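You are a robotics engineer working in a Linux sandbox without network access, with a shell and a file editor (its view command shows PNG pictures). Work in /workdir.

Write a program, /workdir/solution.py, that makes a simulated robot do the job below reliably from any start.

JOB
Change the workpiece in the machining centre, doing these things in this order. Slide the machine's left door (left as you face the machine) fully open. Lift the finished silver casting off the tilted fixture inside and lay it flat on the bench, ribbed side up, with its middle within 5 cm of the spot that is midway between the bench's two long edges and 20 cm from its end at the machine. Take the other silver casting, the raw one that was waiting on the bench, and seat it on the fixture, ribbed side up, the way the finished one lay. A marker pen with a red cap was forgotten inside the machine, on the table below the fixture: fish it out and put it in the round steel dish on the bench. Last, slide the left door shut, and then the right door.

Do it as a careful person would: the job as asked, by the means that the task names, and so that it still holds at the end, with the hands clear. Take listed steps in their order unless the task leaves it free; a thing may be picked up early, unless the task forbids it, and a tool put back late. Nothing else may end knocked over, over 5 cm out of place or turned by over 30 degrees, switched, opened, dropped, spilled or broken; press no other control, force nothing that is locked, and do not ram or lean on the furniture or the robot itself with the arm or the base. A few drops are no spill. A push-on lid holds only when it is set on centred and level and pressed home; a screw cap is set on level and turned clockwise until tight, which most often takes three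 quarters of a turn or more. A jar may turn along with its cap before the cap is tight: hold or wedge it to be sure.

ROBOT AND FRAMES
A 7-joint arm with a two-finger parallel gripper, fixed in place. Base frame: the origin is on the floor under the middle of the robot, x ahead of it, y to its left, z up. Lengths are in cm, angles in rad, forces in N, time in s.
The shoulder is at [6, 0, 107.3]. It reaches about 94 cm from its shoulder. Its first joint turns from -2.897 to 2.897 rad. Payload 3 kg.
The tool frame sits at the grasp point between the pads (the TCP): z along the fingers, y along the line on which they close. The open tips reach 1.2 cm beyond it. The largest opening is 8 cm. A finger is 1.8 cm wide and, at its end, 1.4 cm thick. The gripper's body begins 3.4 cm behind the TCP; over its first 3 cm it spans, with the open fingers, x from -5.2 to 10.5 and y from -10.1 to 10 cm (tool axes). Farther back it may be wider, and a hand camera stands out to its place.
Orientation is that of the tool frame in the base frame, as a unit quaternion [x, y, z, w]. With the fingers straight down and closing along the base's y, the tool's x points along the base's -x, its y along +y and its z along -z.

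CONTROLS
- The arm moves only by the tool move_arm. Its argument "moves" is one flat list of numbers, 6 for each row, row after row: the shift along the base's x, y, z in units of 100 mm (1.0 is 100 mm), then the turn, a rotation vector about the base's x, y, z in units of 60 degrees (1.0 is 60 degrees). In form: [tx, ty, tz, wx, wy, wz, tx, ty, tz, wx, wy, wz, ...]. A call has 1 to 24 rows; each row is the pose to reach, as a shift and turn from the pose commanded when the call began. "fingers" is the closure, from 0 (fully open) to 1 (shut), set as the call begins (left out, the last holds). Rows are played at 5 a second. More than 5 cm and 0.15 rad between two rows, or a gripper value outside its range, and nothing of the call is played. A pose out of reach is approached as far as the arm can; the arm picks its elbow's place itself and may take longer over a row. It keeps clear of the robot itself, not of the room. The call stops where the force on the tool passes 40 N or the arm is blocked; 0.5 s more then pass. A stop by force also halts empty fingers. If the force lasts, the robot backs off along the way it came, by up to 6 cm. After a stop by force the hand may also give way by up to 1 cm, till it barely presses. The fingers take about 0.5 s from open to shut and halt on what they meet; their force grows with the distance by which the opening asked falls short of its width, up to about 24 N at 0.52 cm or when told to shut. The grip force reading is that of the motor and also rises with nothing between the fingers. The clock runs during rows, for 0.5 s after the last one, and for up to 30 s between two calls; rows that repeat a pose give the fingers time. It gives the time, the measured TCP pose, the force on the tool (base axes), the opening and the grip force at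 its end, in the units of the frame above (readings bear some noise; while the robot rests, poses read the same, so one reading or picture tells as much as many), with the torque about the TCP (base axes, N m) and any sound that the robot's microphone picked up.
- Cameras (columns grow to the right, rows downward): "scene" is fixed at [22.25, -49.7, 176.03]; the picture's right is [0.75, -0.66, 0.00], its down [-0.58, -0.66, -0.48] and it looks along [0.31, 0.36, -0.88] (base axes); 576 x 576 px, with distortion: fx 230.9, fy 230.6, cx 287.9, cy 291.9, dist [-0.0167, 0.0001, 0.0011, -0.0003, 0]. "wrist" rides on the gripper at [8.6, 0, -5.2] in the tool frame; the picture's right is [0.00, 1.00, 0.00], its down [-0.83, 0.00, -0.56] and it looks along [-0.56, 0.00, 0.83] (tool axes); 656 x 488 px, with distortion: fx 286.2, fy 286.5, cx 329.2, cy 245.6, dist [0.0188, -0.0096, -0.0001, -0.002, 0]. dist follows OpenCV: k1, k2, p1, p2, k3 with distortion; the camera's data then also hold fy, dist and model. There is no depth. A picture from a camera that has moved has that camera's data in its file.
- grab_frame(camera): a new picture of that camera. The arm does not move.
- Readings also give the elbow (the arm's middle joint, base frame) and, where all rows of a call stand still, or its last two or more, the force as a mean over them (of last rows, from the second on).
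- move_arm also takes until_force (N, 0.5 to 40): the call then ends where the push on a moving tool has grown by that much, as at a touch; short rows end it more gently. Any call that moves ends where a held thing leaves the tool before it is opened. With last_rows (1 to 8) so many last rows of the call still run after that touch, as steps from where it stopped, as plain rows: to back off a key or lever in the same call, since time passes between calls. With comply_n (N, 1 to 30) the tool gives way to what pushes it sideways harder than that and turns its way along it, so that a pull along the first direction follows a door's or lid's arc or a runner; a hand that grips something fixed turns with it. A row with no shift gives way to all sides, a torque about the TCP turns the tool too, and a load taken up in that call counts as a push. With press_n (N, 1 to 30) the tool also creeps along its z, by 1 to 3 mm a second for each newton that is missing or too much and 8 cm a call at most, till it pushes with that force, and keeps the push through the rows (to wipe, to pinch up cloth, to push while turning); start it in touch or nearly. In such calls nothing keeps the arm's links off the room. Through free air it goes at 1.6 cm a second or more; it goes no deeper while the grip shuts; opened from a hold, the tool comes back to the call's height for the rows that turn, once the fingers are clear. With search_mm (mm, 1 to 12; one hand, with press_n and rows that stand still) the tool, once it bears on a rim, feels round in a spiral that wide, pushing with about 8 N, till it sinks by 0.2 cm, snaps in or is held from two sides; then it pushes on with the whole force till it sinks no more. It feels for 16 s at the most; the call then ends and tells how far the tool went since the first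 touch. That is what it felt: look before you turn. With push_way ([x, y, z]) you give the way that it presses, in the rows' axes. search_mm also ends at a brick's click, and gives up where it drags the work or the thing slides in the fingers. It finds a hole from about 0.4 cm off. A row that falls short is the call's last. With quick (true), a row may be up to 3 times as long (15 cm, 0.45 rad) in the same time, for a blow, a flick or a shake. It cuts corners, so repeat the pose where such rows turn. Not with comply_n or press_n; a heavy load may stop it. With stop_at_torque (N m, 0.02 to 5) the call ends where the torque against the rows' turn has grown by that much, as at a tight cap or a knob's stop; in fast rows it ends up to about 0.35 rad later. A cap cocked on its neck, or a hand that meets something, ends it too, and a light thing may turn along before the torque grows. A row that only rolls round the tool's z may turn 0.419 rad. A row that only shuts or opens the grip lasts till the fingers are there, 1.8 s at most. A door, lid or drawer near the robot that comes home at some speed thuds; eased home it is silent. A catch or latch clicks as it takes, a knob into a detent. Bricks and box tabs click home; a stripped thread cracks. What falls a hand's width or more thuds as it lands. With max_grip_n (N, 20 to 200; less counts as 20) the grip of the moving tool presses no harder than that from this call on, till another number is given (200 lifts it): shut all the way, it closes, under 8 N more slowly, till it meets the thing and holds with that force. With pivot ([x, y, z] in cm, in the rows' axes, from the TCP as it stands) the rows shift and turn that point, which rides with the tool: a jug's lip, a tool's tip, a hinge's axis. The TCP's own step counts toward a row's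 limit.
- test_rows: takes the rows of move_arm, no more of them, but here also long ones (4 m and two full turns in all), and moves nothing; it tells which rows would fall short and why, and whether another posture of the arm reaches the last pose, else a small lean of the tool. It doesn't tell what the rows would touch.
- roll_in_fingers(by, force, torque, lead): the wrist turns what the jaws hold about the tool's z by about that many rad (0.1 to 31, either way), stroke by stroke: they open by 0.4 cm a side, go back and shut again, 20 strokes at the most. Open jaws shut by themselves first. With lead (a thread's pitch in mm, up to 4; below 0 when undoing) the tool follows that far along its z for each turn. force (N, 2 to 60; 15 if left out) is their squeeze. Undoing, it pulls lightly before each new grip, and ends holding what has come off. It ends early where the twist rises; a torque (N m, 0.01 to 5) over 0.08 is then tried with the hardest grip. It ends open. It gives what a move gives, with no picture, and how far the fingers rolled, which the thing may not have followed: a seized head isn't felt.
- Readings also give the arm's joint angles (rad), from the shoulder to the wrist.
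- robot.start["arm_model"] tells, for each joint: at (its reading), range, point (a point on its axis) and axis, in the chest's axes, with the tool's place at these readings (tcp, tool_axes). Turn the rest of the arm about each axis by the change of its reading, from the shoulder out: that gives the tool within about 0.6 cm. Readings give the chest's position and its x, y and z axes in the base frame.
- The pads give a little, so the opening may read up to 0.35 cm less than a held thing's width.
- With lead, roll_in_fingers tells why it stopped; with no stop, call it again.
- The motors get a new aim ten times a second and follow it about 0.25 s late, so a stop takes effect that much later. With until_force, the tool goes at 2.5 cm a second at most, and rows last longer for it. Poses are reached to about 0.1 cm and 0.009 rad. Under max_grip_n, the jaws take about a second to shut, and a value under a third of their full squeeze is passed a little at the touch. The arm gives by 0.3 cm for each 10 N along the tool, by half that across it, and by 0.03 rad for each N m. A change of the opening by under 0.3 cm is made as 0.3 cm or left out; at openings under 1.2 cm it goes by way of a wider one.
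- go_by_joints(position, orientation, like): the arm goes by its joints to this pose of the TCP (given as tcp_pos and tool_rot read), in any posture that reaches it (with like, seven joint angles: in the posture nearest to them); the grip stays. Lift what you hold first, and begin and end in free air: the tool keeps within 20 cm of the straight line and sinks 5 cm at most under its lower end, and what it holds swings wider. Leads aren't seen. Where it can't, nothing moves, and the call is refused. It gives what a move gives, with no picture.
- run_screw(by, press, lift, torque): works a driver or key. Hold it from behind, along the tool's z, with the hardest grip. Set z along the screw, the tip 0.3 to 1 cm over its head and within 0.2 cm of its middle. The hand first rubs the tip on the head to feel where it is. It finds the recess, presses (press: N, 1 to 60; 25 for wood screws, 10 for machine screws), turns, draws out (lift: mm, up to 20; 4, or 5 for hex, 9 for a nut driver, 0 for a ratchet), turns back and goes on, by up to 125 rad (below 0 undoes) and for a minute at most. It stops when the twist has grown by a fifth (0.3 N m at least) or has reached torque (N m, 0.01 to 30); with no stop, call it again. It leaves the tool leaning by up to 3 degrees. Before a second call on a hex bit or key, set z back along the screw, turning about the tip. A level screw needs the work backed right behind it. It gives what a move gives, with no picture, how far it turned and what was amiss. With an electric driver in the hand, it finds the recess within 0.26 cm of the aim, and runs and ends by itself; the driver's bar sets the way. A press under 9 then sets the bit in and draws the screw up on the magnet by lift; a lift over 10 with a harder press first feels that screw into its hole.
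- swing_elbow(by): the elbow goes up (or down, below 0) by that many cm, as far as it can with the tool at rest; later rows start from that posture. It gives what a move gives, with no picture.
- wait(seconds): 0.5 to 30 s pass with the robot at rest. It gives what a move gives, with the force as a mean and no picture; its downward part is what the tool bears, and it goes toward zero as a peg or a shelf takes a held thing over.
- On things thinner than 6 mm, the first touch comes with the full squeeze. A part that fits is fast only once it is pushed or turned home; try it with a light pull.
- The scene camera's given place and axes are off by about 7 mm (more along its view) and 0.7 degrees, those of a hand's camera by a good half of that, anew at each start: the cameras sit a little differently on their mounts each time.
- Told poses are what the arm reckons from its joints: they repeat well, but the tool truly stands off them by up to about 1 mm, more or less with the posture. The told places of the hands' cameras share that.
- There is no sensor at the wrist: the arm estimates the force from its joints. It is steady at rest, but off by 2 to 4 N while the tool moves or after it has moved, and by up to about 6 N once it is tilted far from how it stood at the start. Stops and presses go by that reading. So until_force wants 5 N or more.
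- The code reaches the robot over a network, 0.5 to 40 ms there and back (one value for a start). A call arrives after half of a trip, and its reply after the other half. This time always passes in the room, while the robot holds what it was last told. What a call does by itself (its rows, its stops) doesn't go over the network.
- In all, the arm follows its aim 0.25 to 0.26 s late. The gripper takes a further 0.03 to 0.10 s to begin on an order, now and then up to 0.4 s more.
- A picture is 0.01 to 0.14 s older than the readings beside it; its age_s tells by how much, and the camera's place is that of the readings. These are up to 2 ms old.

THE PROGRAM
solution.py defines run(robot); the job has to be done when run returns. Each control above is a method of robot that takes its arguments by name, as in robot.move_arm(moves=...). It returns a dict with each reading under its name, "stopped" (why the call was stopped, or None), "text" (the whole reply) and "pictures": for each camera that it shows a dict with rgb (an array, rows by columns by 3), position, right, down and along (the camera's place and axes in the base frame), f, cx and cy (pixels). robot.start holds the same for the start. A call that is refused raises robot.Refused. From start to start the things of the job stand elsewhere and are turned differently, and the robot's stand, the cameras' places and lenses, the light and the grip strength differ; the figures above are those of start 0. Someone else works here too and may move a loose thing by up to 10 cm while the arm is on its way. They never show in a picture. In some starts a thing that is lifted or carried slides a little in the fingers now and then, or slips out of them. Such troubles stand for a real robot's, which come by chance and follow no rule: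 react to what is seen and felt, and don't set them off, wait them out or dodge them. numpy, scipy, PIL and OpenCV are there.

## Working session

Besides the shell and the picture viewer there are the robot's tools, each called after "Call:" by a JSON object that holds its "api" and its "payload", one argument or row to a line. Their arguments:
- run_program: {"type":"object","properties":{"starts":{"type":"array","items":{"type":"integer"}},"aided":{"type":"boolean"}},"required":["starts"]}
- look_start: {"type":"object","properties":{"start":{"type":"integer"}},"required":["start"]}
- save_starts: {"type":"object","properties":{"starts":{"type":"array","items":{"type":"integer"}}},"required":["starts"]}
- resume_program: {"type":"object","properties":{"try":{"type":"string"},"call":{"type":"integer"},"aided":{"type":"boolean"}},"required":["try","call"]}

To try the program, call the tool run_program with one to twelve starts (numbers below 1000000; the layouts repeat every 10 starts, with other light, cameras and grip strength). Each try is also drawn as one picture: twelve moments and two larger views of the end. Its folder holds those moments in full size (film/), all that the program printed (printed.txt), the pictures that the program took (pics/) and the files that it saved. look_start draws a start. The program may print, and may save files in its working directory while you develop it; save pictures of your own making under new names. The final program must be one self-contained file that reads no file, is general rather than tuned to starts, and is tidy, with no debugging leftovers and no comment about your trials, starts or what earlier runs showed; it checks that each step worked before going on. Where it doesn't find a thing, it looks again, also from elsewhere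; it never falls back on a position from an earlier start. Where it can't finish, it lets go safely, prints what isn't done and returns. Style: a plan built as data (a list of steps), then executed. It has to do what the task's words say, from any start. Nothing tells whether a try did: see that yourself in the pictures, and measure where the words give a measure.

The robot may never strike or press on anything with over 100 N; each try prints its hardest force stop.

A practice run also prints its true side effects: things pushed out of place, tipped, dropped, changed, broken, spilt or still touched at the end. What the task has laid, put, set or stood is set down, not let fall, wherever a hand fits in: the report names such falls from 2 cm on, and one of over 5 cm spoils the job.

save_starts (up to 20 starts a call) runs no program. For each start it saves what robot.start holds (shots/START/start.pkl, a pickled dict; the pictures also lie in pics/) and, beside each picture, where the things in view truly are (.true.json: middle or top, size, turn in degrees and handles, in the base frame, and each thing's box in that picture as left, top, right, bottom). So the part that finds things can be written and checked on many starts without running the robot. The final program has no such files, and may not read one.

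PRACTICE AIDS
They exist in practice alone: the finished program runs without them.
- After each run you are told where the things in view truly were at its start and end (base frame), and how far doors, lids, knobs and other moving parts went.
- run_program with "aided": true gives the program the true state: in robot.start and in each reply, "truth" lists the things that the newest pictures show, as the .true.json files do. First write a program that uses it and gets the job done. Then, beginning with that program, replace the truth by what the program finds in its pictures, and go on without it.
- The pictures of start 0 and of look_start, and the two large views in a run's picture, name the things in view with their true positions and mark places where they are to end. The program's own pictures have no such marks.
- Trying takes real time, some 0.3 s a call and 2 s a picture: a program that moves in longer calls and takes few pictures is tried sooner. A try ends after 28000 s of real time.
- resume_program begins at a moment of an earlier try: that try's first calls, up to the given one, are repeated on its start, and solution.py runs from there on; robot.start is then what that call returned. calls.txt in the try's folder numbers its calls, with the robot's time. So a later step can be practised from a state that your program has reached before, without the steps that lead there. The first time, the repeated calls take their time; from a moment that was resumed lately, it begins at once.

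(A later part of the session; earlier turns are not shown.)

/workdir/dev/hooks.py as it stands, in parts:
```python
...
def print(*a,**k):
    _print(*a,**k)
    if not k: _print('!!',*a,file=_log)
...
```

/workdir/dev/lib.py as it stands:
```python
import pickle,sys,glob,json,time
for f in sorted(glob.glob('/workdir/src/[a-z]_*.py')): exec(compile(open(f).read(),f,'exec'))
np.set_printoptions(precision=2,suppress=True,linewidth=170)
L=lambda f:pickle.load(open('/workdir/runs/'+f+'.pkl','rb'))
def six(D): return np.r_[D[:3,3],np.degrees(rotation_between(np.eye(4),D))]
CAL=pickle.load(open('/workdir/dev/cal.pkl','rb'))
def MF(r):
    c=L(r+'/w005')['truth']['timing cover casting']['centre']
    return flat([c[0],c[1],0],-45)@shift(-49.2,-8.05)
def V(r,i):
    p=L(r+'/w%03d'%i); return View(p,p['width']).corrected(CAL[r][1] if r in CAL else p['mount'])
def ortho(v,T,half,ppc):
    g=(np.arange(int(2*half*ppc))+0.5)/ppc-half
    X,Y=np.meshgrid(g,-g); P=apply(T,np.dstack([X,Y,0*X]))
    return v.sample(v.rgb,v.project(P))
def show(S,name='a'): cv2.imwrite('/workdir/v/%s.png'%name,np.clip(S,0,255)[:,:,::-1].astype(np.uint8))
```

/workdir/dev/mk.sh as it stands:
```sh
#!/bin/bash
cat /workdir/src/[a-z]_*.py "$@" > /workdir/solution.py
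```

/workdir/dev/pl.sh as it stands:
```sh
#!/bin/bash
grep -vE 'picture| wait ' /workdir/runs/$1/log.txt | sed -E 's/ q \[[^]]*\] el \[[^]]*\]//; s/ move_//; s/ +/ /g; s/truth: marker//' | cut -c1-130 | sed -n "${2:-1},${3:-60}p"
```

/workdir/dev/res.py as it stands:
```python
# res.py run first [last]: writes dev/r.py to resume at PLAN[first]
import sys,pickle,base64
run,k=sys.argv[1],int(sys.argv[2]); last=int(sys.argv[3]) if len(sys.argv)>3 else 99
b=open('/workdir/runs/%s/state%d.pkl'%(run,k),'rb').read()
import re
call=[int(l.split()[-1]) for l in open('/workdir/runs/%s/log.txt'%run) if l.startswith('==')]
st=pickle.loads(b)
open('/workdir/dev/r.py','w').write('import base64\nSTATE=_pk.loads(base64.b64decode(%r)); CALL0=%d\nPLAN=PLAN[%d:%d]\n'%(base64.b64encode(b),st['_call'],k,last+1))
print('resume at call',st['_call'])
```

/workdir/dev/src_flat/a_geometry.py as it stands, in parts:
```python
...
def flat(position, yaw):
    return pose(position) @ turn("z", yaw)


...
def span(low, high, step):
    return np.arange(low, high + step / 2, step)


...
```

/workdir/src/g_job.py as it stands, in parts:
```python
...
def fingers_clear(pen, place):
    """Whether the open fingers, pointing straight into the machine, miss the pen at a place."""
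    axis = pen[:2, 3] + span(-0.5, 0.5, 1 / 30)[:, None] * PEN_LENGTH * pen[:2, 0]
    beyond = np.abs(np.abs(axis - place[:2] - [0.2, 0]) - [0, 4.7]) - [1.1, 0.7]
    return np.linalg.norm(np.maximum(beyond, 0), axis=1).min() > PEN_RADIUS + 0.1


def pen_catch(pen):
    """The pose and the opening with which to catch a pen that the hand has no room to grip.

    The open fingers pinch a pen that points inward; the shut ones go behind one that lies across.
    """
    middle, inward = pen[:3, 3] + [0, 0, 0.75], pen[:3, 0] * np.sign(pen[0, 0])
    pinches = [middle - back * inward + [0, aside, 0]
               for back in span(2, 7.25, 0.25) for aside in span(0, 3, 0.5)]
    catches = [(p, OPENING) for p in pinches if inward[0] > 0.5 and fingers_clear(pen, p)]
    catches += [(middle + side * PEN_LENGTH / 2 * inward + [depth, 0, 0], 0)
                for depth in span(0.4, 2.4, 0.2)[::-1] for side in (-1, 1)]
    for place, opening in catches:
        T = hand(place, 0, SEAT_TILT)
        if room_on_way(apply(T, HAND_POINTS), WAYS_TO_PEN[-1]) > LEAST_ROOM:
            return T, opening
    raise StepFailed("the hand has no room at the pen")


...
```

```bash
cd /workdir; dev/pl.sh 044_start27 1 400 | sed -n '/pen at \[40.53/,$p' | head -40 | cut -c1-100
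```

```text
!! pen at [40.53 8.92 92.9 ] 30.0
 #46 t=361.5 [29.68, -0.3, 129.96] F [-1.2, 0.6, -0.9] w 0.0 27.5 
 #47 t=364.7 [52.74, -23.36, 118.66] F [-2.5, -0.9, -1.0] w 0.0 27.4 
 > find_pen T[ 73.24 -30.85 92.9 ] yaw -14.0 tilt 0.0 | 1.38
 #50 t=367.4 [52.74, -23.33, 118.66] F [-2.4, -0.9, -1.2] w 7.98 0.0 
 #51 t=370.9 [58.2, -20.74, 105.64] F [1.5, -1.3, 2.0] w 7.98 0.1 
 #52 t=372.0 [58.19, -20.74, 105.64] F [1.5, -1.2, 2.0] w 7.98 0.1 
 lower [34.59 5.67 93.65] yaw 0 pitch 35 run -12 room 0.4
 #53 t=374.9 [58.14, -20.77, 96.27] F [-1.5, -1.9, 1.7] w 7.98 0.1 
 #54 t=378.4 [66.65, -29.12, 96.18] F [-1.5, -0.1, -1.6] w 7.98 0.0 
 #55 t=380.4 [66.74, -29.28, 93.74] F [-1.3, -1.5, 1.6] w 7.98 0.0 
 #56 t=381.7 [66.73, -29.28, 93.74] F [-1.5, -1.5, 1.6] w 6.09 0.1 
 #57 t=382.8 [66.73, -29.28, 93.74] F [-1.4, -1.6, 1.4] w 5.71 0.1 
 #58 t=383.9 [66.73, -29.28, 93.74] F [-1.5, -1.7, 1.5] w 5.28 0.1 
 #59 t=385.1 [66.73, -29.28, 93.74] F [-1.5, -1.6, 1.4] w 4.9 0.1 
 #60 t=386.2 [66.73, -29.28, 93.74] F [-1.6, -1.6, 1.5] w 4.48 0.0 
 #61 t=387.3 [66.73, -29.28, 93.74] F [-1.6, -1.6, 1.4] w 4.09 0.0 
 #62 t=388.4 [66.73, -29.28, 93.74] F [-1.5, -1.5, 1.5] w 3.67 0.0 
 #63 t=389.6 [66.73, -29.28, 93.74] F [-1.5, -1.7, 1.6] w 3.29 0.1 
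 #64 t=390.7 [66.73, -29.28, 93.74] F [-1.5, -1.5, 1.6] w 2.9 0.0 
 #65 t=391.8 [66.73, -29.28, 93.74] F [-1.5, -1.6, 1.5] w 2.48 0.0 
  pen [74.7, -31.6, 93.0] -16.0 63
 #66 t=393.1 [66.72, -29.22, 94.11] F [-2.4, -1.9, 6.5] w 0.0 27.4 
 #67 t=396.7 [64.96, -25.48, 93.77] F [-1.3, -1.4, 0.0] w 0.0 27.0 
 #68 t=398.0 [64.96, -25.49, 93.76] F [-1.1, -1.4, -0.1] w 3.99 0.0 
 #69 t=399.9 [64.95, -25.25, 97.07] F [-2.4, -0.8, -0.2] w 3.99 0.0 
 #70 t=403.3 [58.14, -20.74, 105.68] F [0.7, 0.4, 1.4] w 3.99 0.1 
 #71 t=404.6 [58.14, -20.74, 105.68] F [0.7, 0.5, 1.4] w 8.01 0.0 
 > find_pen T[ 74.77 -31.48 92.9 ] yaw -15.0 tilt 0.0 | 1.42
 #74 t=406.9 [58.14, -20.74, 105.68] F [0.6, 0.5, 1.4] w 8.01 0.1 
!! Trouble with 'trial': the hand has no room at the pen
 #76 t=411.8 [52.77, -23.33, 118.65] F [-1.1, 1.0, 0.0] w 8.01 0.0 
 #77 t=415.6 [41.22, -11.81, 124.26] F [-2.8, 0.0, 0.8] w 8.01 0.0 
 #78 t=419.3 [29.67, -0.33, 129.99] F [-1.2, -0.7, -0.9] w 8.01 0.1 
== trial | call 199
 #79 t=420.8 [29.69, -0.33, 129.99] F [-1.4, -1.2, 0.1] w 8.01 0.0 
 #80 t=423.9 [52.68, -23.35, 118.71] F [-1.7, 0.2, 1.0] w 8.01 0.1 
 > find_pen T[ 74.54 -31.15 92.9 ] yaw -14.0 tilt 0.0 | 1.07
 #83 t=426.3 [52.67, -23.32, 118.7] F [-1.7, 0.3, 1.0] w 8.01 0.0 
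!! Trouble with 'trial': the hand has no room at the pen
```

```bash
cd /workdir; python3 - <<'E'
def sub(f,a,b):
    s=open(f).read(); assert s.count(a)==1,(f,a,s.count(a)); open(f,'w').write(s.replace(a,b))
g='src/g_job.py'
sub(g,'''               for back in span(2, 7.25, 0.25) for aside in span(0, 3, 0.5)]
''','''               for back in span(2, 7.2, 0.1) for aside in span(-2.7, 2.7, 0.3)]
    pinches.sort(key=lambda place: np.linalg.norm(place - middle))
''')
E
cd dev;  ./mk.sh hooks.py r.py e19.py; python3 - <<'E'
from lib import *
for x,y,a in [(40.53,8.92,30),(37.9,-9.1,46),(41.5,0,0),(39,2,-45),(32.8,-13,31),(32.2,-10.2,80),(35.5,3,-70)]:
    t=time.time(); T,o=pen_catch(flat([x,y,92.9],a)); print((x,y,a),T[:3,3],o,'%.1fs'%(time.time()-t))
E
```

```text
(40.53, 8.92, 30) [34.64  8.22 93.65] 8.0 0.6sTraceback (most recent call last):
  File "<stdin>", line 3, in <module>
  File "/workdir/src/g_job.py", line 103, in pen_catch
    raise StepFailed("the hand has no room at the pen")
lib.StepFailed: the hand has no room at the pen
```

Call:
{"api": "resume_program", "payload": {
  "try": "039_start27",
  "call": 121,
  "aided": true
}}

```text
start 27: the program ran to its end; ended at 956 s after 357 calls; force stops 0; side effects: marker is still touched; picture: runs/045_start27/film.png
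truly, at the start (base frame, cm): left machine door middle [62.4, 6.1, 145.3], slid to 0.0 (shut 0.0, open 44.8); timing cover casting middle [78.7, -37.8, 125.5], turned -135.0 degrees; robot bench top [36.4, 105.0, 72.0], turned -135.0 degrees; raw timing cover middle [19.1, 70.1, 73.5], turned -135.0 degrees; fixture seat top [79.3, -38.6, 124.3], turned -135.0 degrees; marker pen middle [62.6, -30.5, 92.9], turned -87.0 degrees; chip dish middle [47.4, 34.7, 74.1], turned -135.0 degrees; right machine door middle [-8.3, -64.7, 145.3], slid to 44.8 (shut 0.0, open 44.8)
truly, at the end (base frame, cm): left machine door middle [94.1, 37.7, 145.3], slid to 44.8 (shut 0.0, open 44.8); timing cover casting middle [60.4, 60.5, 73.5], turned -122.0 degrees; raw timing cover middle [78.7, -37.8, 125.5], turned -135.0 degrees; fixture seat top [79.3, -38.6, 124.3], turned -135.0 degrees; marker pen middle [32.6, -0.4, 126.9], turned 0.0 degrees; chip dish middle [47.4, 34.7, 74.1], turned -135.0 degrees; right machine door middle [-8.3, -64.7, 145.3], slid to 44.8 (shut 0.0, open 44.8)
truly, parts that move: left machine door slides from 0 (shut) to 448 (open) mm: 0 at the start, 0 to 448 on the way, 448 at the end; right machine door slides from 0 (shut) to 448 (open) mm: 448 at the start, 448 to 448 on the way, 448 at the end; front fixture clamp turns from 0 (shut) to 72 (open) degrees: 72 at the start, 72 to 72 on the way, 72 at the end; front piston rod slides from 0 (shut) to 13 (open) mm: 13.3 at the start, 13.3 to 13.3 on the way, 13.3 at the end; tilting fixture turns from 0 (shut) to 35 (open) degrees: 35 at the start, 35 to 35 on the way, 35 at the end; right fixture clamp turns from 0 (shut) to 72 (open) degrees: 72 at the start, 72 to 72 on the way, 72 at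 the end; right piston rod slides from 0 (shut) to 13 (open) mm: 13.3 at the start, 13.3 to 13.3 on the way, 13.3 at the end; left fixture clamp turns from 0 (shut) to 72 (open) degrees: 72 at the start, 72 to 72 on the way, 72 at the end
pen at [40.39  9.07 92.9 ] 31.0
pen at [40.1   6.52 92.9 ] -33.0
pen at [40.99 -7.55 92.9 ] -19.0
pen at [38.59 -5.99 92.9 ] 41.0
pen at [39.85 18.97 92.8 ] 33.0
The job is done.
```

```bash
cd /workdir; grep -E '^==|^!!|lower|passed its' runs/045_start27/log.txt | sed -E 's/ q \[[^]]*\] el \[[^]]*\]//; s/ move_//; s/ +/ /g; s/tilt 0.0//' | cut -c1-140
```

```text
== trial | call 121
 lower [31.31 3.46 93.65] yaw -25 pitch 35 run -6 room 2.4
 lower [30.31 2.82 93.78] yaw 35 pitch 38 run -6 room 2.0
!! pen at [40.39 9.07 92.9 ] 31.0
 lower [34.62 8.54 93.65] yaw 0 pitch 35 run -12 room 0.3
 lower [33.27 9.34 93.65] yaw 0 pitch 35 run -9 room 1.5
== trial | call 209
 lower [28.8 14.24 93.72] yaw -35 pitch 36 run -6 room 3.1
!! pen at [40.1 6.52 92.9 ] -33.0
 lower [34.59 7.75 93.65] yaw 0 pitch 35 run -12 room 0.4
 lower [33.3 6.89 93.65] yaw 0 pitch 35 run -12 room 1.4
== trial | call 277
 lower [28.42 -2.33 93.77] yaw -25 pitch 35 run -6 room 3.3
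!! pen at [40.99 -7.55 92.9 ] -19.0
 lower [34.65 -7.35 93.65] yaw 0 pitch 35 run -12 room 0.3
 lower [33.46 -7.46 93.65] yaw 0 pitch 35 run -9 room 1.3
== trial | call 344
 lower [28.46 -9.65 93.71] yaw 25 pitch 40 run -6 room -0.0
!! pen at [38.59 -5.99 92.9 ] 41.0
 lower [34.68 -7.19 93.65] yaw 0 pitch 35 run -12 room 0.3
 lower [33.19 -5.79 93.65] yaw 0 pitch 35 run -9 room 1.5
== trial | call 411
 lower [30.11 12.68 93.77] yaw 36 pitch 35 run -6 room 2.3
!! pen at [39.85 18.97 92.8 ] 33.0
 lower [34.63 18.24 93.65] yaw 0 pitch 35 run -12 room 0.3
 lower [32.54 19.11 93.65] yaw 0 pitch 30 run -9 room 1.8
!! The job is done.
```

```bash
cd /workdir; python3 - <<'E'
def sub(f,a,b):
    s=open(f).read(); assert s.count(a)==1,(f,a,s.count(a)); open(f,'w').write(s.replace(a,b))
g='src/g_job.py'
sub(g,'span(-0.5, 0.5, 1 / 30)[:, None]','span(-0.45, 0.45, 0.03)[:, None]')
E
cd dev; python3 - <<'E'
from lib import *
for x,y,a in [(40.53,8.92,30),(37.9,-9.1,46),(41.5,0,0),(39,2,-45),(32.8,-13,31),(32.2,-10.2,80),(35.5,3,-70),(36,0,58),(40,0,80)]:
    t=time.time()
    try: T,o=pen_catch(flat([x,y,92.9],a)); print((x,y,a),T[:3,3],o,'%.1fs'%(time.time()-t))
    except StepFailed: print((x,y,a),'none','%.1fs'%(time.time()-t))
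E
python3 res.py 039_start21 5 7; sed -i 's/CALL0=[0-9]*/CALL0=144/' r.py; ./mk.sh hooks.py r.py
```

```text
(40.53, 8.92, 30) [34.64  8.22 93.65] 8.0 0.6s
(37.9, -9.1, 46) [ 34.64 -10.68  93.65] 8.0 0.2s
(41.5, 0, 0) [34.6  -0.   93.65] 8.0 0.8s
(39, 2, -45) [34.62  3.68 93.65] 8.0 0.3s
(32.8, -13, 31) [ 31.09 -11.93  93.65] 8.0 0.0s
(32.2, -10.2, 80) [34.57 -3.55 93.65] 0 0.0s
(35.5, 3, -70) [34.59  9.34 93.65] 0 0.0s
(36, 0, 58) [34.62 -1.6  93.65] 8.0 0.0s
(40, 0, 80) none 0.0s
resume at call 119
```

Call:
{"api": "resume_program", "payload": {
  "try": "039_start21",
  "call": 144,
  "aided": true
}}

```text
start 21: the program ran to its end; ended at 511 s after 101 calls; force stops 0; side effects: none; picture: runs/046_start21/film.png
truly, at the start (base frame, cm): left machine door middle [62.4, 6.1, 145.3], slid to 0.0 (shut 0.0, open 44.8); timing cover casting middle [78.7, -37.8, 125.5], turned -135.0 degrees; robot bench top [36.4, 105.0, 72.0], turned -135.0 degrees; raw timing cover middle [26.0, 75.9, 73.5], turned -49.0 degrees; fixture seat top [79.3, -38.6, 124.3], turned -135.0 degrees; marker pen middle [55.6, -36.8, 92.9], turned -2.0 degrees; chip dish middle [47.4, 34.7, 74.1], turned -135.0 degrees; right machine door middle [-8.3, -64.7, 145.3], slid to 44.8 (shut 0.0, open 44.8)
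truly, at the end (base frame, cm): left machine door middle [62.4, 6.1, 145.3], slid to -0.0 (shut 0.0, open 44.8); timing cover casting middle [60.3, 60.6, 73.5], turned -112.0 degrees; robot bench top [36.4, 105.0, 72.0], turned -135.0 degrees; raw timing cover middle [78.8, -37.8, 125.5], turned -135.0 degrees; fixture seat top [79.3, -38.6, 124.3], turned -135.0 degrees; chip dish middle [47.4, 34.7, 74.1], turned -135.0 degrees; right machine door middle [23.4, -33.0, 145.3], slid to -0.0 (shut 0.0, open 44.8)
truly, parts that move: left machine door slides from 0 (shut) to 448 (open) mm: 0 at the start, 0 to 448 on the way, -0 at the end; right machine door slides from 0 (shut) to 448 (open) mm: 448 at the start, -0 to 448 on the way, -0 at the end; front fixture clamp turns from 0 (shut) to 72 (open) degrees: 72 at the start, 72 to 72 on the way, 72 at the end; front piston rod slides from 0 (shut) to 13 (open) mm: 13.3 at the start, 13.3 to 13.3 on the way, 13.3 at the end; tilting fixture turns from 0 (shut) to 35 (open) degrees: 35 at the start, 35 to 35 on the way, 35 at the end; right fixture clamp turns from 0 (shut) to 72 (open) degrees: 72 at the start, 72 to 72 on the way, 72 at the end; right piston rod slides from 0 (shut) to 13 (open) mm: 13.3 at the start, 13.3 to 13.3 on the way, 13.3 at the end; left fixture clamp turns from 0 (shut) to 72 (open) degrees: 72 at the start, 72 to 72 on the way, 72 at the end
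The job is done.
```

```bash
cd /workdir; grep -E '^==|^!!|lower|passed its' runs/046_start21/log.txt | sed -E 's/ q \[[^]]*\] el \[[^]]*\]//; s/ move_//; s/ +/ /g; s/tilt 0.0//' | cut -c1-140
```

```text
== put the pen in the dish | call 144
 lower [ 34.66 -10.43 93.65] yaw 0 pitch 35 run -12 room 0.3
 lower [32.39 -8.86 93.65] yaw 0 pitch 30 run -6 room 1.9
== shut the left door | call 204
== shut the right door | call 225
!! The job is done.
```

```bash
cd /workdir/dev; ./mk.sh; cd ..; python3 - <<'E'
import ast,re,collections
s=open('solution.py').read(); t=ast.parse(s)
names=set()
for n in ast.walk(t):
    if isinstance(n,(ast.FunctionDef,ast.ClassDef)): names.add(n.name)
for n in t.body:
    if isinstance(n,ast.Assign):
        for x in ast.walk(n.targets[0]):
            if isinstance(x,ast.Name): names.add(x.id)
print('used once:',[n for n in names if len(re.findall(r'\b'+n+r'\b',s))<2])
print(len(s.split('\n')),'lines; long:',[i for i,l in enumerate(s.split('\n')) if len(l)>100])
print([l for l in s.split('\n') if re.search(r'open\(|pickle|truth|start \d|trial|run \d',l)])
E
grep -n -A2 '^# ---' solution.py | head -40; sed -n '/^def pen_grips/,/^def last_push/p' solution.py
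```

```text
used once: []
1410 lines; long: []
[]
22:# ------------------------------------------------------------------ geometry
23-
24-def unit(v):
--
113:# -------------------------------------------------------------------- vision
114-# A shape is an array of points on a thing's edges: x, y, z and the edge's direction.
115-
--
273:# --------------------------------------------------------------- the casting
274-# Its frame lies at the middle of its bounding box, with z out of the ribbed side.
275-
--
376:# --------------------------------------------------------------- the machine
377-# Its frame lies on the floor, midway between the handles of the shut doors,
378-# with x into the machine and y to the left.
--
451:# ------------------------------------------------- the bench, the dish, the pen
452-# The bench's frame lies on its top, at the middle of its end at the machine, with x off that end.
453-
--
569:# ------------------------------------------------------------------- the arm
570-
571-SHOULDER = np.array([6.0, 0.0, 107.3])
--
714:# ------------------------------------------------------------------- the job
715-
716-FINISHED, RAW, PEN = "finished casting", "raw casting", "pen"
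def pen_grips(pen):
    """The grips that the hand has room for, in the machine's frame: merit, pose, angle and way."""
    options = []
    yaws, pitches = span(-50, 50, 5), (25, 30, 35)
    for yaw, pitch, (back, most_askew) in itertools.product(yaws, pitches, PEN_GRIPS):
        along = pen[:3, 0] * np.sign(pen[:3, 0] @ toward(yaw) + 1e-9)
        askew = abs(wrap(heading(along) - yaw))
        grip = hand(pen[:3, 3] - back * along + [0, 0, 0.75], yaw, pitch)
        far_end = grip[:3, 3] + (PEN_LENGTH / 2 + back) * toward(yaw) - [0, 0, 0.75]
        points = np.vstack([apply(grip, HAND_POINTS), far_end])
        for way in WAYS_TO_PEN if askew <= most_askew else ():
            room = room_on_way(points, way)
            merit = min(room, 1.4) - (askew / 40) ** 2 - 0.2 * back + 0.04 * way[0, 0]
            options += [(merit, grip, askew, way)] if room > LEAST_ROOM else []
    return options


def fingers_clear(pen, place):
    """Whether the open fingers, pointing straight into the machine, miss the pen at a place."""
    axis = pen[:2, 3] + span(-0.45, 0.45, 0.03)[:, None] * PEN_LENGTH * pen[:2, 0]
    beyond = np.abs(np.abs(axis - place[:2] - [0.2, 0]) - [0, 4.7]) - [1.1, 0.7]
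    return np.linalg.norm(np.maximum(beyond, 0), axis=1).min() > PEN_RADIUS + 0.1


def pen_catch(pen):
    """The pose and the opening with which to catch a pen that the hand has no room to grip.

    The open fingers pinch a pen that points inward; the shut ones go behind one that lies across.
    """
    middle, inward = pen[:3, 3] + [0, 0, 0.75], pen[:3, 0] * np.sign(pen[0, 0])
    pinches = [middle - back * inward + [0, aside, 0]
               for back in span(2, 7.2, 0.1) for aside in span(-2.7, 2.7, 0.3)]
    pinches.sort(key=lambda place: np.linalg.norm(place - middle))
    catches = [(p, OPENING) for p in pinches if inward[0] > 0.5 and fingers_clear(pen, p)]
    catches += [(middle + side * PEN_LENGTH / 2 * inward + [depth, 0, 0], 0)
                for depth in span(0.4, 2.4, 0.2)[::-1] for side in (-1, 1)]
    for place, opening in catches:
        T = hand(place, 0, SEAT_TILT)
        if room_on_way(apply(T, HAND_POINTS), WAYS_TO_PEN[-1]) > LEAST_ROOM:
            return T, opening
    raise StepFailed("the hand has no room at the pen")


def last_push(T, place):
```

Call:
{"api": "run_program", "payload": {
  "starts": [100,101,102,103,104,105,106,107,108,109]
}}

```text
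start 100: the program ran to its end; ended at 580 s after 278 calls; force stops 0; side effects: cover was dropped, not set down; timing cover casting was let fall 10 cm into its place; picture: runs/047_start100/film.png
truly, at the start (base frame, cm): left machine door middle [62.4, 6.1, 145.3], slid to 0.0 (shut 0.0, open 44.8); timing cover casting middle [78.7, -37.8, 125.5], turned -135.0 degrees; robot bench top [36.4, 105.0, 72.0], turned -135.0 degrees; raw timing cover middle [19.1, 70.1, 73.5], turned -135.0 degrees; fixture seat top [79.3, -38.6, 124.3], turned -135.0 degrees; marker pen middle [57.6, -32.3, 92.9], turned 45.0 degrees; chip dish middle [47.4, 34.7, 74.1], turned -135.0 degrees; right machine door middle [-8.3, -64.7, 145.3], slid to 44.8 (shut 0.0, open 44.8); front fixture clamp middle [61.2, -30.6, 117.7], turned to 72.0 degrees (shut 0.0, open 72.0); front piston rod middle [62.3, -32.7, 111.7], slid to 1.33 (shut 0.0, open 1.3)
truly, at the end (base frame, cm): left machine door middle [94.1, 37.7, 145.3], slid to 44.8 (shut 0.0, open 44.8); timing cover casting middle [61.8, 60.9, 73.5], turned -111.0 degrees; raw timing cover middle [78.8, -37.8, 125.5], turned -135.0 degrees; fixture seat top [79.3, -38.6, 124.3], turned -135.0 degrees; marker pen middle [62.5, -33.1, 91.8], turned 45.0 degrees; chip dish middle [47.4, 34.7, 74.1], turned -135.0 degrees; right machine door middle [-8.3, -64.7, 145.3], slid to 44.8 (shut 0.0, open 44.8)
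truly, parts that move: left machine door slides from 0 (shut) to 448 (open) mm: 0 at the start, 0 to 448 on the way, 448 at the end; right machine door slides from 0 (shut) to 448 (open) mm: 448 at the start, 448 to 448 on the way, 448 at the end; front fixture clamp turns from 0 (shut) to 72 (open) degrees: 72 at the start, 72 to 72 on the way, 72 at the end; front piston rod slides from 0 (shut) to 13 (open) mm: 13.3 at the start, 13.3 to 13.3 on the way, 13.3 at the end; right fixture clamp turns from 0 (shut) to 72 (open) degrees: 72 at the start, 72 to 72 on the way, 72 at the end; tilting fixture turns from 0 (shut) to 35 (open) degrees: 35 at the start, 35 to 35 on the way, 35 at the end; left fixture clamp turns from 0 (shut) to 72 (open) degrees: 72 at the start, 72 to 72 on the way, 72 at the end; right piston rod slides from 0 (shut) to 13 (open) mm: 13.3 at the start, 13.3 to 13.3 on the way, 13.3 at the end
Trouble with 'lay the finished casting on the bench': stopped in row 16: the held thing left the tool; the commanded pose is now the measured one
Trouble with 'put the pen in the dish': the pen is not where it was seen
Trouble with 'put the pen in the dish': the pen is not where it was seen
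Trouble with 'put the pen in the dish': the pen is not where it was seen
Trouble with 'put the pen in the dish': the pen is not where it was seen
Trouble with 'put the pen in the dish': the pen is not where it was seen
Not done: put the pen in the dish; shut the left door; shut the right door.

start 101: the program ran to its end; ended at 479 s after 232 calls; force stops 0; side effects: none; picture: runs/047_start101/film.png
truly, at the start (base frame, cm): left machine door middle [62.4, 6.1, 145.3], slid to 0.0 (shut 0.0, open 44.8); timing cover casting middle [78.7, -37.8, 125.5], turned -135.0 degrees; raw timing cover middle [26.0, 75.9, 73.5], turned -49.0 degrees; fixture seat top [79.3, -38.6, 124.3], turned -135.0 degrees; marker pen middle [55.6, -36.8, 92.9], turned -2.0 degrees; chip dish middle [47.4, 34.7, 74.1], turned -135.0 degrees; right machine door middle [-8.3, -64.7, 145.3], slid to 44.8 (shut 0.0, open 44.8); front fixture clamp middle [61.2, -30.6, 117.7], turned to 72.0 degrees (shut 0.0, open 72.0)
truly, at the end (base frame, cm): left machine door middle [62.4, 6.1, 145.3], slid to -0.0 (shut 0.0, open 44.8); timing cover casting middle [60.4, 60.5, 73.5], turned -122.0 degrees; raw timing cover middle [78.7, -37.8, 125.5], turned -135.0 degrees; fixture seat top [79.3, -38.6, 124.3], turned -135.0 degrees; chip dish middle [47.4, 34.7, 74.1], turned -135.0 degrees; right machine door middle [23.4, -33.0, 145.3], slid to -0.0 (shut 0.0, open 44.8); front fixture clamp middle [61.2, -30.6, 117.7], turned to 72.0 degrees (shut 0.0, open 72.0); front piston rod middle [62.3, -32.7, 111.7], slid to 1.33 (shut 0.0, open 1.3)
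truly, parts that move: left machine door slides from 0 (shut) to 448 (open) mm: 0 at the start, 0 to 448 on the way, -0 at the end; right machine door slides from 0 (shut) to 448 (open) mm: 448 at the start, -0 to 448 on the way, -0 at the end; front fixture clamp turns from 0 (shut) to 72 (open) degrees: 72 at the start, 72 to 72 on the way, 72 at the end; front piston rod slides from 0 (shut) to 13 (open) mm: 13.3 at the start, 13.3 to 13.3 on the way, 13.3 at the end; right fixture clamp turns from 0 (shut) to 72 (open) degrees: 72 at the start, 72 to 72 on the way, 72 at the end; tilting fixture turns from 0 (shut) to 35 (open) degrees: 35 at the start, 35 to 35 on the way, 35 at the end; left fixture clamp turns from 0 (shut) to 72 (open) degrees: 72 at the start, 72 to 72 on the way, 72 at the end; right piston rod slides from 0 (shut) to 13 (open) mm: 13.3 at the start, 13.3 to 13.3 on the way, 13.3 at the end
Trouble with 'put the pen in the dish': stopped in row 6: the held thing left the tool; the commanded pose is now the measured one
Trouble with 'shut the right door': stopped in row 2: the arm was blocked (arm near the robot's body); the commanded pose is now the measured one
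Trouble with 'shut the right door': stopped in row 2: the arm was blocked (arm near the robot's body); the commanded pose is now the measured one
Trouble with 'shut the right door': stopped in row 1: the arm was blocked (arm near the robot's body); the commanded pose is now the measured one
Trouble with 'shut the right door': stopped in row 1: the arm was blocked (arm near the robot's body); the commanded pose is now the measured one
Trouble with 'shut the right door': stopped in row 1: the arm was blocked (arm near the robot's body); the commanded pose is now the measured one
Trouble with letting go: stopped in row 1: the arm was blocked (arm near the robot's body); the commanded pose is now the measured one
Not done: shut the right door.

start 102: the program ran to its end; ended at 581 s after 278 calls; force stops 0; side effects: none; picture: runs/047_start102/film.png
truly, at the start (base frame, cm): left machine door middle [62.4, 13.1, 145.3], slid to 0.0 (shut 0.0, open 44.8); timing cover casting middle [78.7, -30.8, 125.5], turned -135.0 degrees; robot bench top [36.4, 112.1, 72.0], turned -135.0 degrees; raw timing cover middle [24.2, 80.7, 73.5], turned 39.0 degrees; fixture seat top [79.3, -31.5, 124.3], turned -135.0 degrees; marker pen middle [61.9, -24.0, 92.9], turned -86.0 degrees; chip dish middle [47.4, 41.7, 74.1], turned -135.0 degrees; right machine door middle [-8.3, -57.6, 145.3], slid to 44.8 (shut 0.0, open 44.8); front fixture clamp middle [61.1, -23.5, 117.7], turned to 72.0 degrees (shut 0.0, open 72.0)
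truly, at the end (base frame, cm): left machine door middle [62.4, 13.1, 145.3], slid to -0.0 (shut 0.0, open 44.8); timing cover casting middle [60.0, 67.9, 73.5], turned -136.0 degrees; robot bench top [36.4, 112.1, 72.0], turned -135.0 degrees; raw timing cover middle [78.7, -30.8, 125.5], turned -135.0 degrees; fixture seat top [79.3, -31.5, 124.3], turned -135.0 degrees; chip dish middle [47.4, 41.7, 74.1], turned -135.0 degrees; right machine door middle [23.4, -25.9, 145.3], slid to -0.0 (shut 0.0, open 44.8)
truly, parts that move: left machine door slides from 0 (shut) to 448 (open) mm: 0 at the start, 0 to 448 on the way, -0 at the end; right machine door slides from 0 (shut) to 448 (open) mm: 448 at the start, -0 to 448 on the way, -0 at the end; front fixture clamp turns from 0 (shut) to 72 (open) degrees: 72 at the start, 72 to 72 on the way, 72 at the end; front piston rod slides from 0 (shut) to 13 (open) mm: 13.3 at the start, 13.3 to 13.3 on the way, 13.3 at the end; right fixture clamp turns from 0 (shut) to 72 (open) degrees: 72 at the start, 72 to 72 on the way, 72 at the end; tilting fixture turns from 0 (shut) to 35 (open) degrees: 35 at the start, 35 to 35 on the way, 35 at the end; left fixture clamp turns from 0 (shut) to 72 (open) degrees: 72 at the start, 72 to 72 on the way, 72 at the end; right piston rod slides from 0 (shut) to 13 (open) mm: 13.3 at the start, 13.3 to 13.3 on the way, 13.3 at the end
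Trouble with 'seat the raw casting on the fixture': stopped in row 8: the held thing left the tool; the commanded pose is now the measured one
Trouble with 'put the pen in the dish': the fingers missed the pen
The job is done.

start 103: the program ran to its end; ended at 449 s after 208 calls; force stops 0; side effects: none; picture: runs/047_start103/film.png
truly, at the start (base frame, cm): left machine door middle [62.4, 13.1, 145.3], slid to 0.0 (shut 0.0, open 44.8); timing cover casting middle [78.7, -30.8, 125.5], turned -135.0 degrees; robot bench top [36.4, 112.1, 72.0], turned -135.0 degrees; raw timing cover middle [21.8, 80.5, 73.5], turned 52.0 degrees; fixture seat top [79.3, -31.5, 124.3], turned -135.0 degrees; marker pen middle [59.4, -22.8, 92.9], turned 93.0 degrees; chip dish middle [47.4, 41.7, 74.1], turned -135.0 degrees; right machine door middle [-8.3, -57.6, 145.3], slid to 44.8 (shut 0.0, open 44.8)
truly, at the end (base frame, cm): left machine door middle [62.4, 13.1, 145.3], slid to -0.0 (shut 0.0, open 44.8); timing cover casting middle [60.1, 67.4, 73.5], turned -137.0 degrees; robot bench top [36.4, 112.1, 72.0], turned -135.0 degrees; raw timing cover middle [78.7, -30.8, 125.5], turned -135.0 degrees; fixture seat top [79.3, -31.5, 124.3], turned -135.0 degrees; chip dish middle [47.3, 41.7, 74.1], turned -135.0 degrees; right machine door middle [23.4, -25.9, 145.3], slid to -0.0 (shut 0.0, open 44.8)
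truly, parts that move: left machine door slides from 0 (shut) to 448 (open) mm: 0 at the start, 0 to 448 on the way, -0 at the end; right machine door slides from 0 (shut) to 448 (open) mm: 448 at the start, -0 to 448 on the way, -0 at the end; front fixture clamp turns from 0 (shut) to 72 (open) degrees: 72 at the start, 72 to 72 on the way, 72 at the end; front piston rod slides from 0 (shut) to 13 (open) mm: 13.3 at the start, 13.3 to 13.3 on the way, 13.3 at the end; right fixture clamp turns from 0 (shut) to 72 (open) degrees: 72 at the start, 72 to 72 on the way, 72 at the end; tilting fixture turns from 0 (shut) to 35 (open) degrees: 35 at the start, 35 to 35 on the way, 35 at the end; left fixture clamp turns from 0 (shut) to 72 (open) degrees: 72 at the start, 72 to 72 on the way, 72 at the end; right piston rod slides from 0 (shut) to 13 (open) mm: 13.3 at the start, 13.3 to 13.3 on the way, 13.3 at the end
The job is done.

start 104: the program ran to its end; ended at 439 s after 203 calls; force stops 0; side effects: none; picture: runs/047_start104/film.png
truly, at the start (base frame, cm): left machine door middle [62.4, 13.1, 145.3], slid to 0.0 (shut 0.0, open 44.8); timing cover casting middle [78.7, -30.8, 125.5], turned -135.0 degrees; robot bench top [36.4, 112.1, 72.0], turned -135.0 degrees; raw timing cover middle [19.1, 77.2, 73.5], turned -135.0 degrees; fixture seat top [79.3, -31.5, 124.3], turned -135.0 degrees; marker pen middle [69.9, -16.8, 92.9], turned 178.0 degrees; chip dish middle [47.4, 41.7, 74.1], turned -135.0 degrees; right machine door middle [-8.3, -57.6, 145.3], slid to 44.8 (shut 0.0, open 44.8)
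truly, at the end (base frame, cm): left machine door middle [62.4, 13.1, 145.3], slid to -0.0 (shut 0.0, open 44.8); timing cover casting middle [59.7, 67.9, 73.5], turned -126.0 degrees; raw timing cover middle [78.7, -30.8, 125.5], turned -135.0 degrees; fixture seat top [79.3, -31.5, 124.3], turned -135.0 degrees; chip dish middle [47.4, 41.7, 74.1], turned -135.0 degrees; right machine door middle [23.4, -25.9, 145.3], slid to -0.0 (shut 0.0, open 44.8)
truly, parts that move: left machine door slides from 0 (shut) to 448 (open) mm: 0 at the start, 0 to 448 on the way, -0 at the end; right machine door slides from 0 (shut) to 448 (open) mm: 448 at the start, -0 to 448 on the way, -0 at the end; front fixture clamp turns from 0 (shut) to 72 (open) degrees: 72 at the start, 72 to 72 on the way, 72 at the end; front piston rod slides from 0 (shut) to 13 (open) mm: 13.3 at the start, 13.3 to 13.3 on the way, 13.3 at the end; right fixture clamp turns from 0 (shut) to 72 (open) degrees: 72 at the start, 72 to 72 on the way, 72 at the end; tilting fixture turns from 0 (shut) to 35 (open) degrees: 35 at the start, 35 to 35 on the way, 35 at the end; left fixture clamp turns from 0 (shut) to 72 (open) degrees: 72 at the start, 72 to 72 on the way, 72 at the end; right piston rod slides from 0 (shut) to 13 (open) mm: 13.3 at the start, 13.3 to 13.3 on the way, 13.3 at the end
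The job is done.

start 105: the program ran to its end; ended at 497 s after 241 calls; force stops 0; side effects: none; picture: runs/047_start105/film.png
truly, at the start (base frame, cm): left machine door middle [62.4, 13.1, 145.3], slid to 0.0 (shut 0.0, open 44.8); timing cover casting middle [78.7, -30.8, 125.5], turned -135.0 degrees; robot bench top [36.4, 112.1, 72.0], turned -135.0 degrees; raw timing cover middle [19.1, 77.2, 73.5], turned -135.0 degrees; fixture seat top [79.3, -31.5, 124.3], turned -135.0 degrees; marker pen middle [62.6, -21.0, 92.9], turned -114.0 degrees; chip dish middle [47.4, 41.7, 74.1], turned -135.0 degrees; right machine door middle [-8.3, -57.6, 145.3], slid to 44.8 (shut 0.0, open 44.8); front fixture clamp middle [61.1, -23.5, 117.7], turned to 72.0 degrees (shut 0.0, open 72.0)
truly, at the end (base frame, cm): left machine door middle [62.4, 13.1, 145.3], slid to -0.0 (shut 0.0, open 44.8); timing cover casting middle [60.4, 67.1, 73.5], turned -148.0 degrees; robot bench top [36.4, 112.1, 72.0], turned -135.0 degrees; raw timing cover middle [78.7, -30.8, 125.5], turned -135.0 degrees; fixture seat top [79.3, -31.5, 124.3], turned -135.0 degrees; chip dish middle [47.4, 41.7, 74.1], turned -135.0 degrees; right machine door middle [23.4, -25.9, 145.3], slid to -0.0 (shut 0.0, open 44.8)
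truly, parts that move: left machine door slides from 0 (shut) to 448 (open) mm: 0 at the start, 0 to 448 on the way, -0 at the end; right machine door slides from 0 (shut) to 448 (open) mm: 448 at the start, -0 to 448 on the way, -0 at the end; front fixture clamp turns from 0 (shut) to 72 (open) degrees: 72 at the start, 72 to 72 on the way, 72 at the end; front piston rod slides from 0 (shut) to 13 (open) mm: 13.3 at the start, 13.3 to 13.3 on the way, 13.3 at the end; right fixture clamp turns from 0 (shut) to 72 (open) degrees: 72 at the start, 72 to 72 on the way, 72 at the end; tilting fixture turns from 0 (shut) to 35 (open) degrees: 35 at the start, 35 to 35 on the way, 35 at the end; left fixture clamp turns from 0 (shut) to 72 (open) degrees: 72 at the start, 72 to 72 on the way, 72 at the end; right piston rod slides from 0 (shut) to 13 (open) mm: 13.3 at the start, 13.3 to 13.3 on the way, 13.3 at the end
The job is done.

start 106: the program ran to its end; ended at 458 s after 210 calls; force stops 0; side effects: none; picture: runs/047_start106/film.png
truly, at the start (base frame, cm): left machine door middle [62.4, 13.1, 145.3], slid to 0.0 (shut 0.0, open 44.8); timing cover casting middle [78.7, -30.8, 125.5], turned -135.0 degrees; robot bench top [36.4, 112.1, 72.0], turned -135.0 degrees; raw timing cover middle [25.7, 82.0, 73.5], turned -39.0 degrees; fixture seat top [79.3, -31.5, 124.3], turned -135.0 degrees; marker pen middle [67.3, -18.0, 92.9], turned -2.0 degrees; chip dish middle [47.4, 41.7, 74.1], turned -135.0 degrees; right machine door middle [-8.3, -57.6, 145.3], slid to 44.8 (shut 0.0, open 44.8)
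truly, at the end (base frame, cm): left machine door middle [62.4, 13.1, 145.3], slid to -0.0 (shut 0.0, open 44.8); timing cover casting middle [60.5, 65.9, 73.5], turned -163.0 degrees; robot bench top [36.4, 112.1, 72.0], turned -135.0 degrees; raw timing cover middle [78.7, -30.8, 125.5], turned -135.0 degrees; fixture seat top [79.3, -31.5, 124.3], turned -135.0 degrees; chip dish middle [47.4, 41.7, 74.1], turned -135.0 degrees; right machine door middle [23.4, -25.9, 145.3], slid to -0.0 (shut 0.0, open 44.8)
truly, parts that move: left machine door slides from 0 (shut) to 448 (open) mm: 0 at the start, 0 to 448 on the way, -0 at the end; right machine door slides from 0 (shut) to 448 (open) mm: 448 at the start, -0 to 448 on the way, -0 at the end; front fixture clamp turns from 0 (shut) to 72 (open) degrees: 72 at the start, 72 to 72 on the way, 72 at the end; front piston rod slides from 0 (shut) to 13 (open) mm: 13.3 at the start, 13.3 to 13.3 on the way, 13.3 at the end; right fixture clamp turns from 0 (shut) to 72 (open) degrees: 72 at the start, 72 to 72 on the way, 72 at the end; tilting fixture turns from 0 (shut) to 35 (open) degrees: 35 at the start, 35 to 35 on the way, 35 at the end; left fixture clamp turns from 0 (shut) to 72 (open) degrees: 72 at the start, 72 to 72 on the way, 72 at the end; right piston rod slides from 0 (shut) to 13 (open) mm: 13.3 at the start, 13.3 to 13.3 on the way, 13.3 at the end
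The job is done.

start 107: the program ran to its end; ended at 56 s after 52 calls; force stops 0; side effects: cover doesn't lie flat; picture: runs/047_start107/film.png
truly, at the start (base frame, cm): left machine door middle [62.4, 6.1, 145.3], slid to 0.0 (shut 0.0, open 44.8); timing cover casting middle [78.7, -37.8, 125.5], turned -135.0 degrees; robot bench top [36.4, 105.0, 72.0], turned -135.0 degrees; raw timing cover middle [19.1, 70.1, 73.5], turned -135.0 degrees; fixture seat top [79.3, -38.6, 124.3], turned -135.0 degrees; marker pen middle [62.6, -30.5, 92.9], turned -87.0 degrees; chip dish middle [47.4, 34.7, 74.1], turned -135.0 degrees; right machine door middle [-8.3, -64.7, 145.3], slid to 44.8 (shut 0.0, open 44.8)
truly, at the end (base frame, cm): left machine door middle [62.4, 6.1, 145.3], slid to 0.0 (shut 0.0, open 44.8); timing cover casting middle [78.7, -37.8, 125.5], turned -135.0 degrees; robot bench top [36.4, 105.0, 72.0], turned -135.0 degrees; raw timing cover middle [19.1, 70.1, 73.5], turned -135.0 degrees; fixture seat top [79.3, -38.6, 124.3], turned -135.0 degrees; marker pen middle [62.6, -30.5, 92.9], turned -87.0 degrees; chip dish middle [47.4, 34.7, 74.1], turned -135.0 degrees; right machine door middle [-8.3, -64.7, 145.3], slid to 44.8 (shut 0.0, open 44.8)
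truly, parts that move: left machine door slides from 0 (shut) to 448 (open) mm: 0 at the start, 0 to 0 on the way, 0 at the end; right machine door slides from 0 (shut) to 448 (open) mm: 448 at the start, 448 to 448 on the way, 448 at the end; front fixture clamp turns from 0 (shut) to 72 (open) degrees: 72 at the start, 72 to 72 on the way, 72 at the end
Trouble with 'open the left door': it found no way there; nothing moved
Trouble with 'open the left door': it found no way there; nothing moved
Trouble with 'open the left door': it found no way there; nothing moved
Trouble with 'open the left door': it found no way there; nothing moved
Trouble with 'open the left door': it found no way there; nothing moved
Not done: open the left door; find the bench, the raw casting and the dish; lay the finished casting on the bench; seat the raw casting on the fixture; put the pen in the dish; shut the left door; shut the right door.

start 108: the program ran to its end; ended at 421 s after 197 calls; force stops 0; side effects: none; picture: runs/047_start108/film.png
truly, at the start (base frame, cm): left machine door middle [62.4, 6.0, 145.3], slid to 0.0 (shut 0.0, open 44.8); timing cover casting middle [78.7, -37.9, 125.5], turned -135.0 degrees; robot bench top [36.4, 105.0, 72.0], turned -135.0 degrees; raw timing cover middle [19.1, 70.1, 73.5], turned -135.0 degrees; fixture seat top [79.3, -38.6, 124.3], turned -135.0 degrees; marker pen middle [69.2, -24.8, 92.9], turned 127.0 degrees; chip dish middle [47.4, 34.6, 74.1], turned -135.0 degrees; right machine door middle [-8.3, -64.7, 145.3], slid to 44.8 (shut 0.0, open 44.8)
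truly, at the end (base frame, cm): left machine door middle [62.4, 6.0, 145.3], slid to -0.0 (shut 0.0, open 44.8); timing cover casting middle [60.5, 60.7, 73.5], turned -112.0 degrees; robot bench top [36.4, 105.0, 72.0], turned -135.0 degrees; raw timing cover middle [78.7, -37.9, 125.5], turned -135.0 degrees; fixture seat top [79.3, -38.6, 124.3], turned -135.0 degrees; chip dish middle [47.4, 34.6, 74.1], turned -135.0 degrees; right machine door middle [23.4, -33.0, 145.3], slid to -0.0 (shut 0.0, open 44.8)
truly, parts that move: left machine door slides from 0 (shut) to 448 (open) mm: 0 at the start, 0 to 448 on the way, -0 at the end; right machine door slides from 0 (shut) to 448 (open) mm: 448 at the start, -0 to 448 on the way, -0 at the end; front fixture clamp turns from 0 (shut) to 72 (open) degrees: 72 at the start, 72 to 72 on the way, 72 at the end; front piston rod slides from 0 (shut) to 13 (open) mm: 13.3 at the start, 13.3 to 13.3 on the way, 13.3 at the end; right fixture clamp turns from 0 (shut) to 72 (open) degrees: 72 at the start, 72 to 72 on the way, 72 at the end; tilting fixture turns from 0 (shut) to 35 (open) degrees: 35 at the start, 35 to 35 on the way, 35 at the end; left fixture clamp turns from 0 (shut) to 72 (open) degrees: 72 at the start, 72 to 72 on the way, 72 at the end; right piston rod slides from 0 (shut) to 13 (open) mm: 13.3 at the start, 13.3 to 13.3 on the way, 13.3 at the end
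The job is done.

start 109: the program ran to its end; ended at 54 s after 52 calls; force stops 0; side effects: cover doesn't lie flat; picture: runs/047_start109/film.png
truly, at the start (base frame, cm): left machine door middle [62.4, 6.0, 145.3], slid to 0.0 (shut 0.0, open 44.8); timing cover casting middle [78.7, -37.9, 125.5], turned -135.0 degrees; raw timing cover middle [19.1, 70.1, 73.5], turned -135.0 degrees; fixture seat top [79.3, -38.6, 124.3], turned -135.0 degrees; marker pen middle [50.9, -37.9, 92.9], turned -127.0 degrees; chip dish middle [47.4, 34.6, 74.1], turned -135.0 degrees; right machine door middle [-8.3, -64.7, 145.3], slid to 44.8 (shut 0.0, open 44.8); front fixture clamp middle [61.1, -30.6, 117.7], turned to 72.0 degrees (shut 0.0, open 72.0)
truly, at the end (base frame, cm): left machine door middle [62.4, 6.0, 145.3], slid to 0.0 (shut 0.0, open 44.8); timing cover casting middle [78.7, -37.9, 125.5], turned -135.0 degrees; robot bench top [36.4, 105.0, 72.0], turned -135.0 degrees; raw timing cover middle [19.1, 70.1, 73.5], turned -135.0 degrees; fixture seat top [79.3, -38.6, 124.3], turned -135.0 degrees; marker pen middle [50.9, -37.9, 92.9], turned -127.0 degrees; chip dish middle [47.4, 34.6, 74.1], turned -135.0 degrees; right machine door middle [-8.3, -64.7, 145.3], slid to 44.8 (shut 0.0, open 44.8)
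truly, parts that move: left machine door slides from 0 (shut) to 448 (open) mm: 0 at the start, 0 to 0 on the way, 0 at the end; right machine door slides from 0 (shut) to 448 (open) mm: 448 at the start, 448 to 448 on the way, 448 at the end; front fixture clamp turns from 0 (shut) to 72 (open) degrees: 72 at the start, 72 to 72 on the way, 72 at the end
Trouble with 'open the left door': it found no way there; nothing moved
Trouble with 'open the left door': it found no way there; nothing moved
Trouble with 'open the left door': it found no way there; nothing moved
Trouble with 'open the left door': it found no way there; nothing moved
Trouble with 'open the left door': it found no way there; nothing moved
Not done: open the left door; find the bench, the raw casting and the dish; lay the finished casting on the bench; seat the raw casting on the fixture; put the pen in the dish; shut the left door; shut the right door.
```

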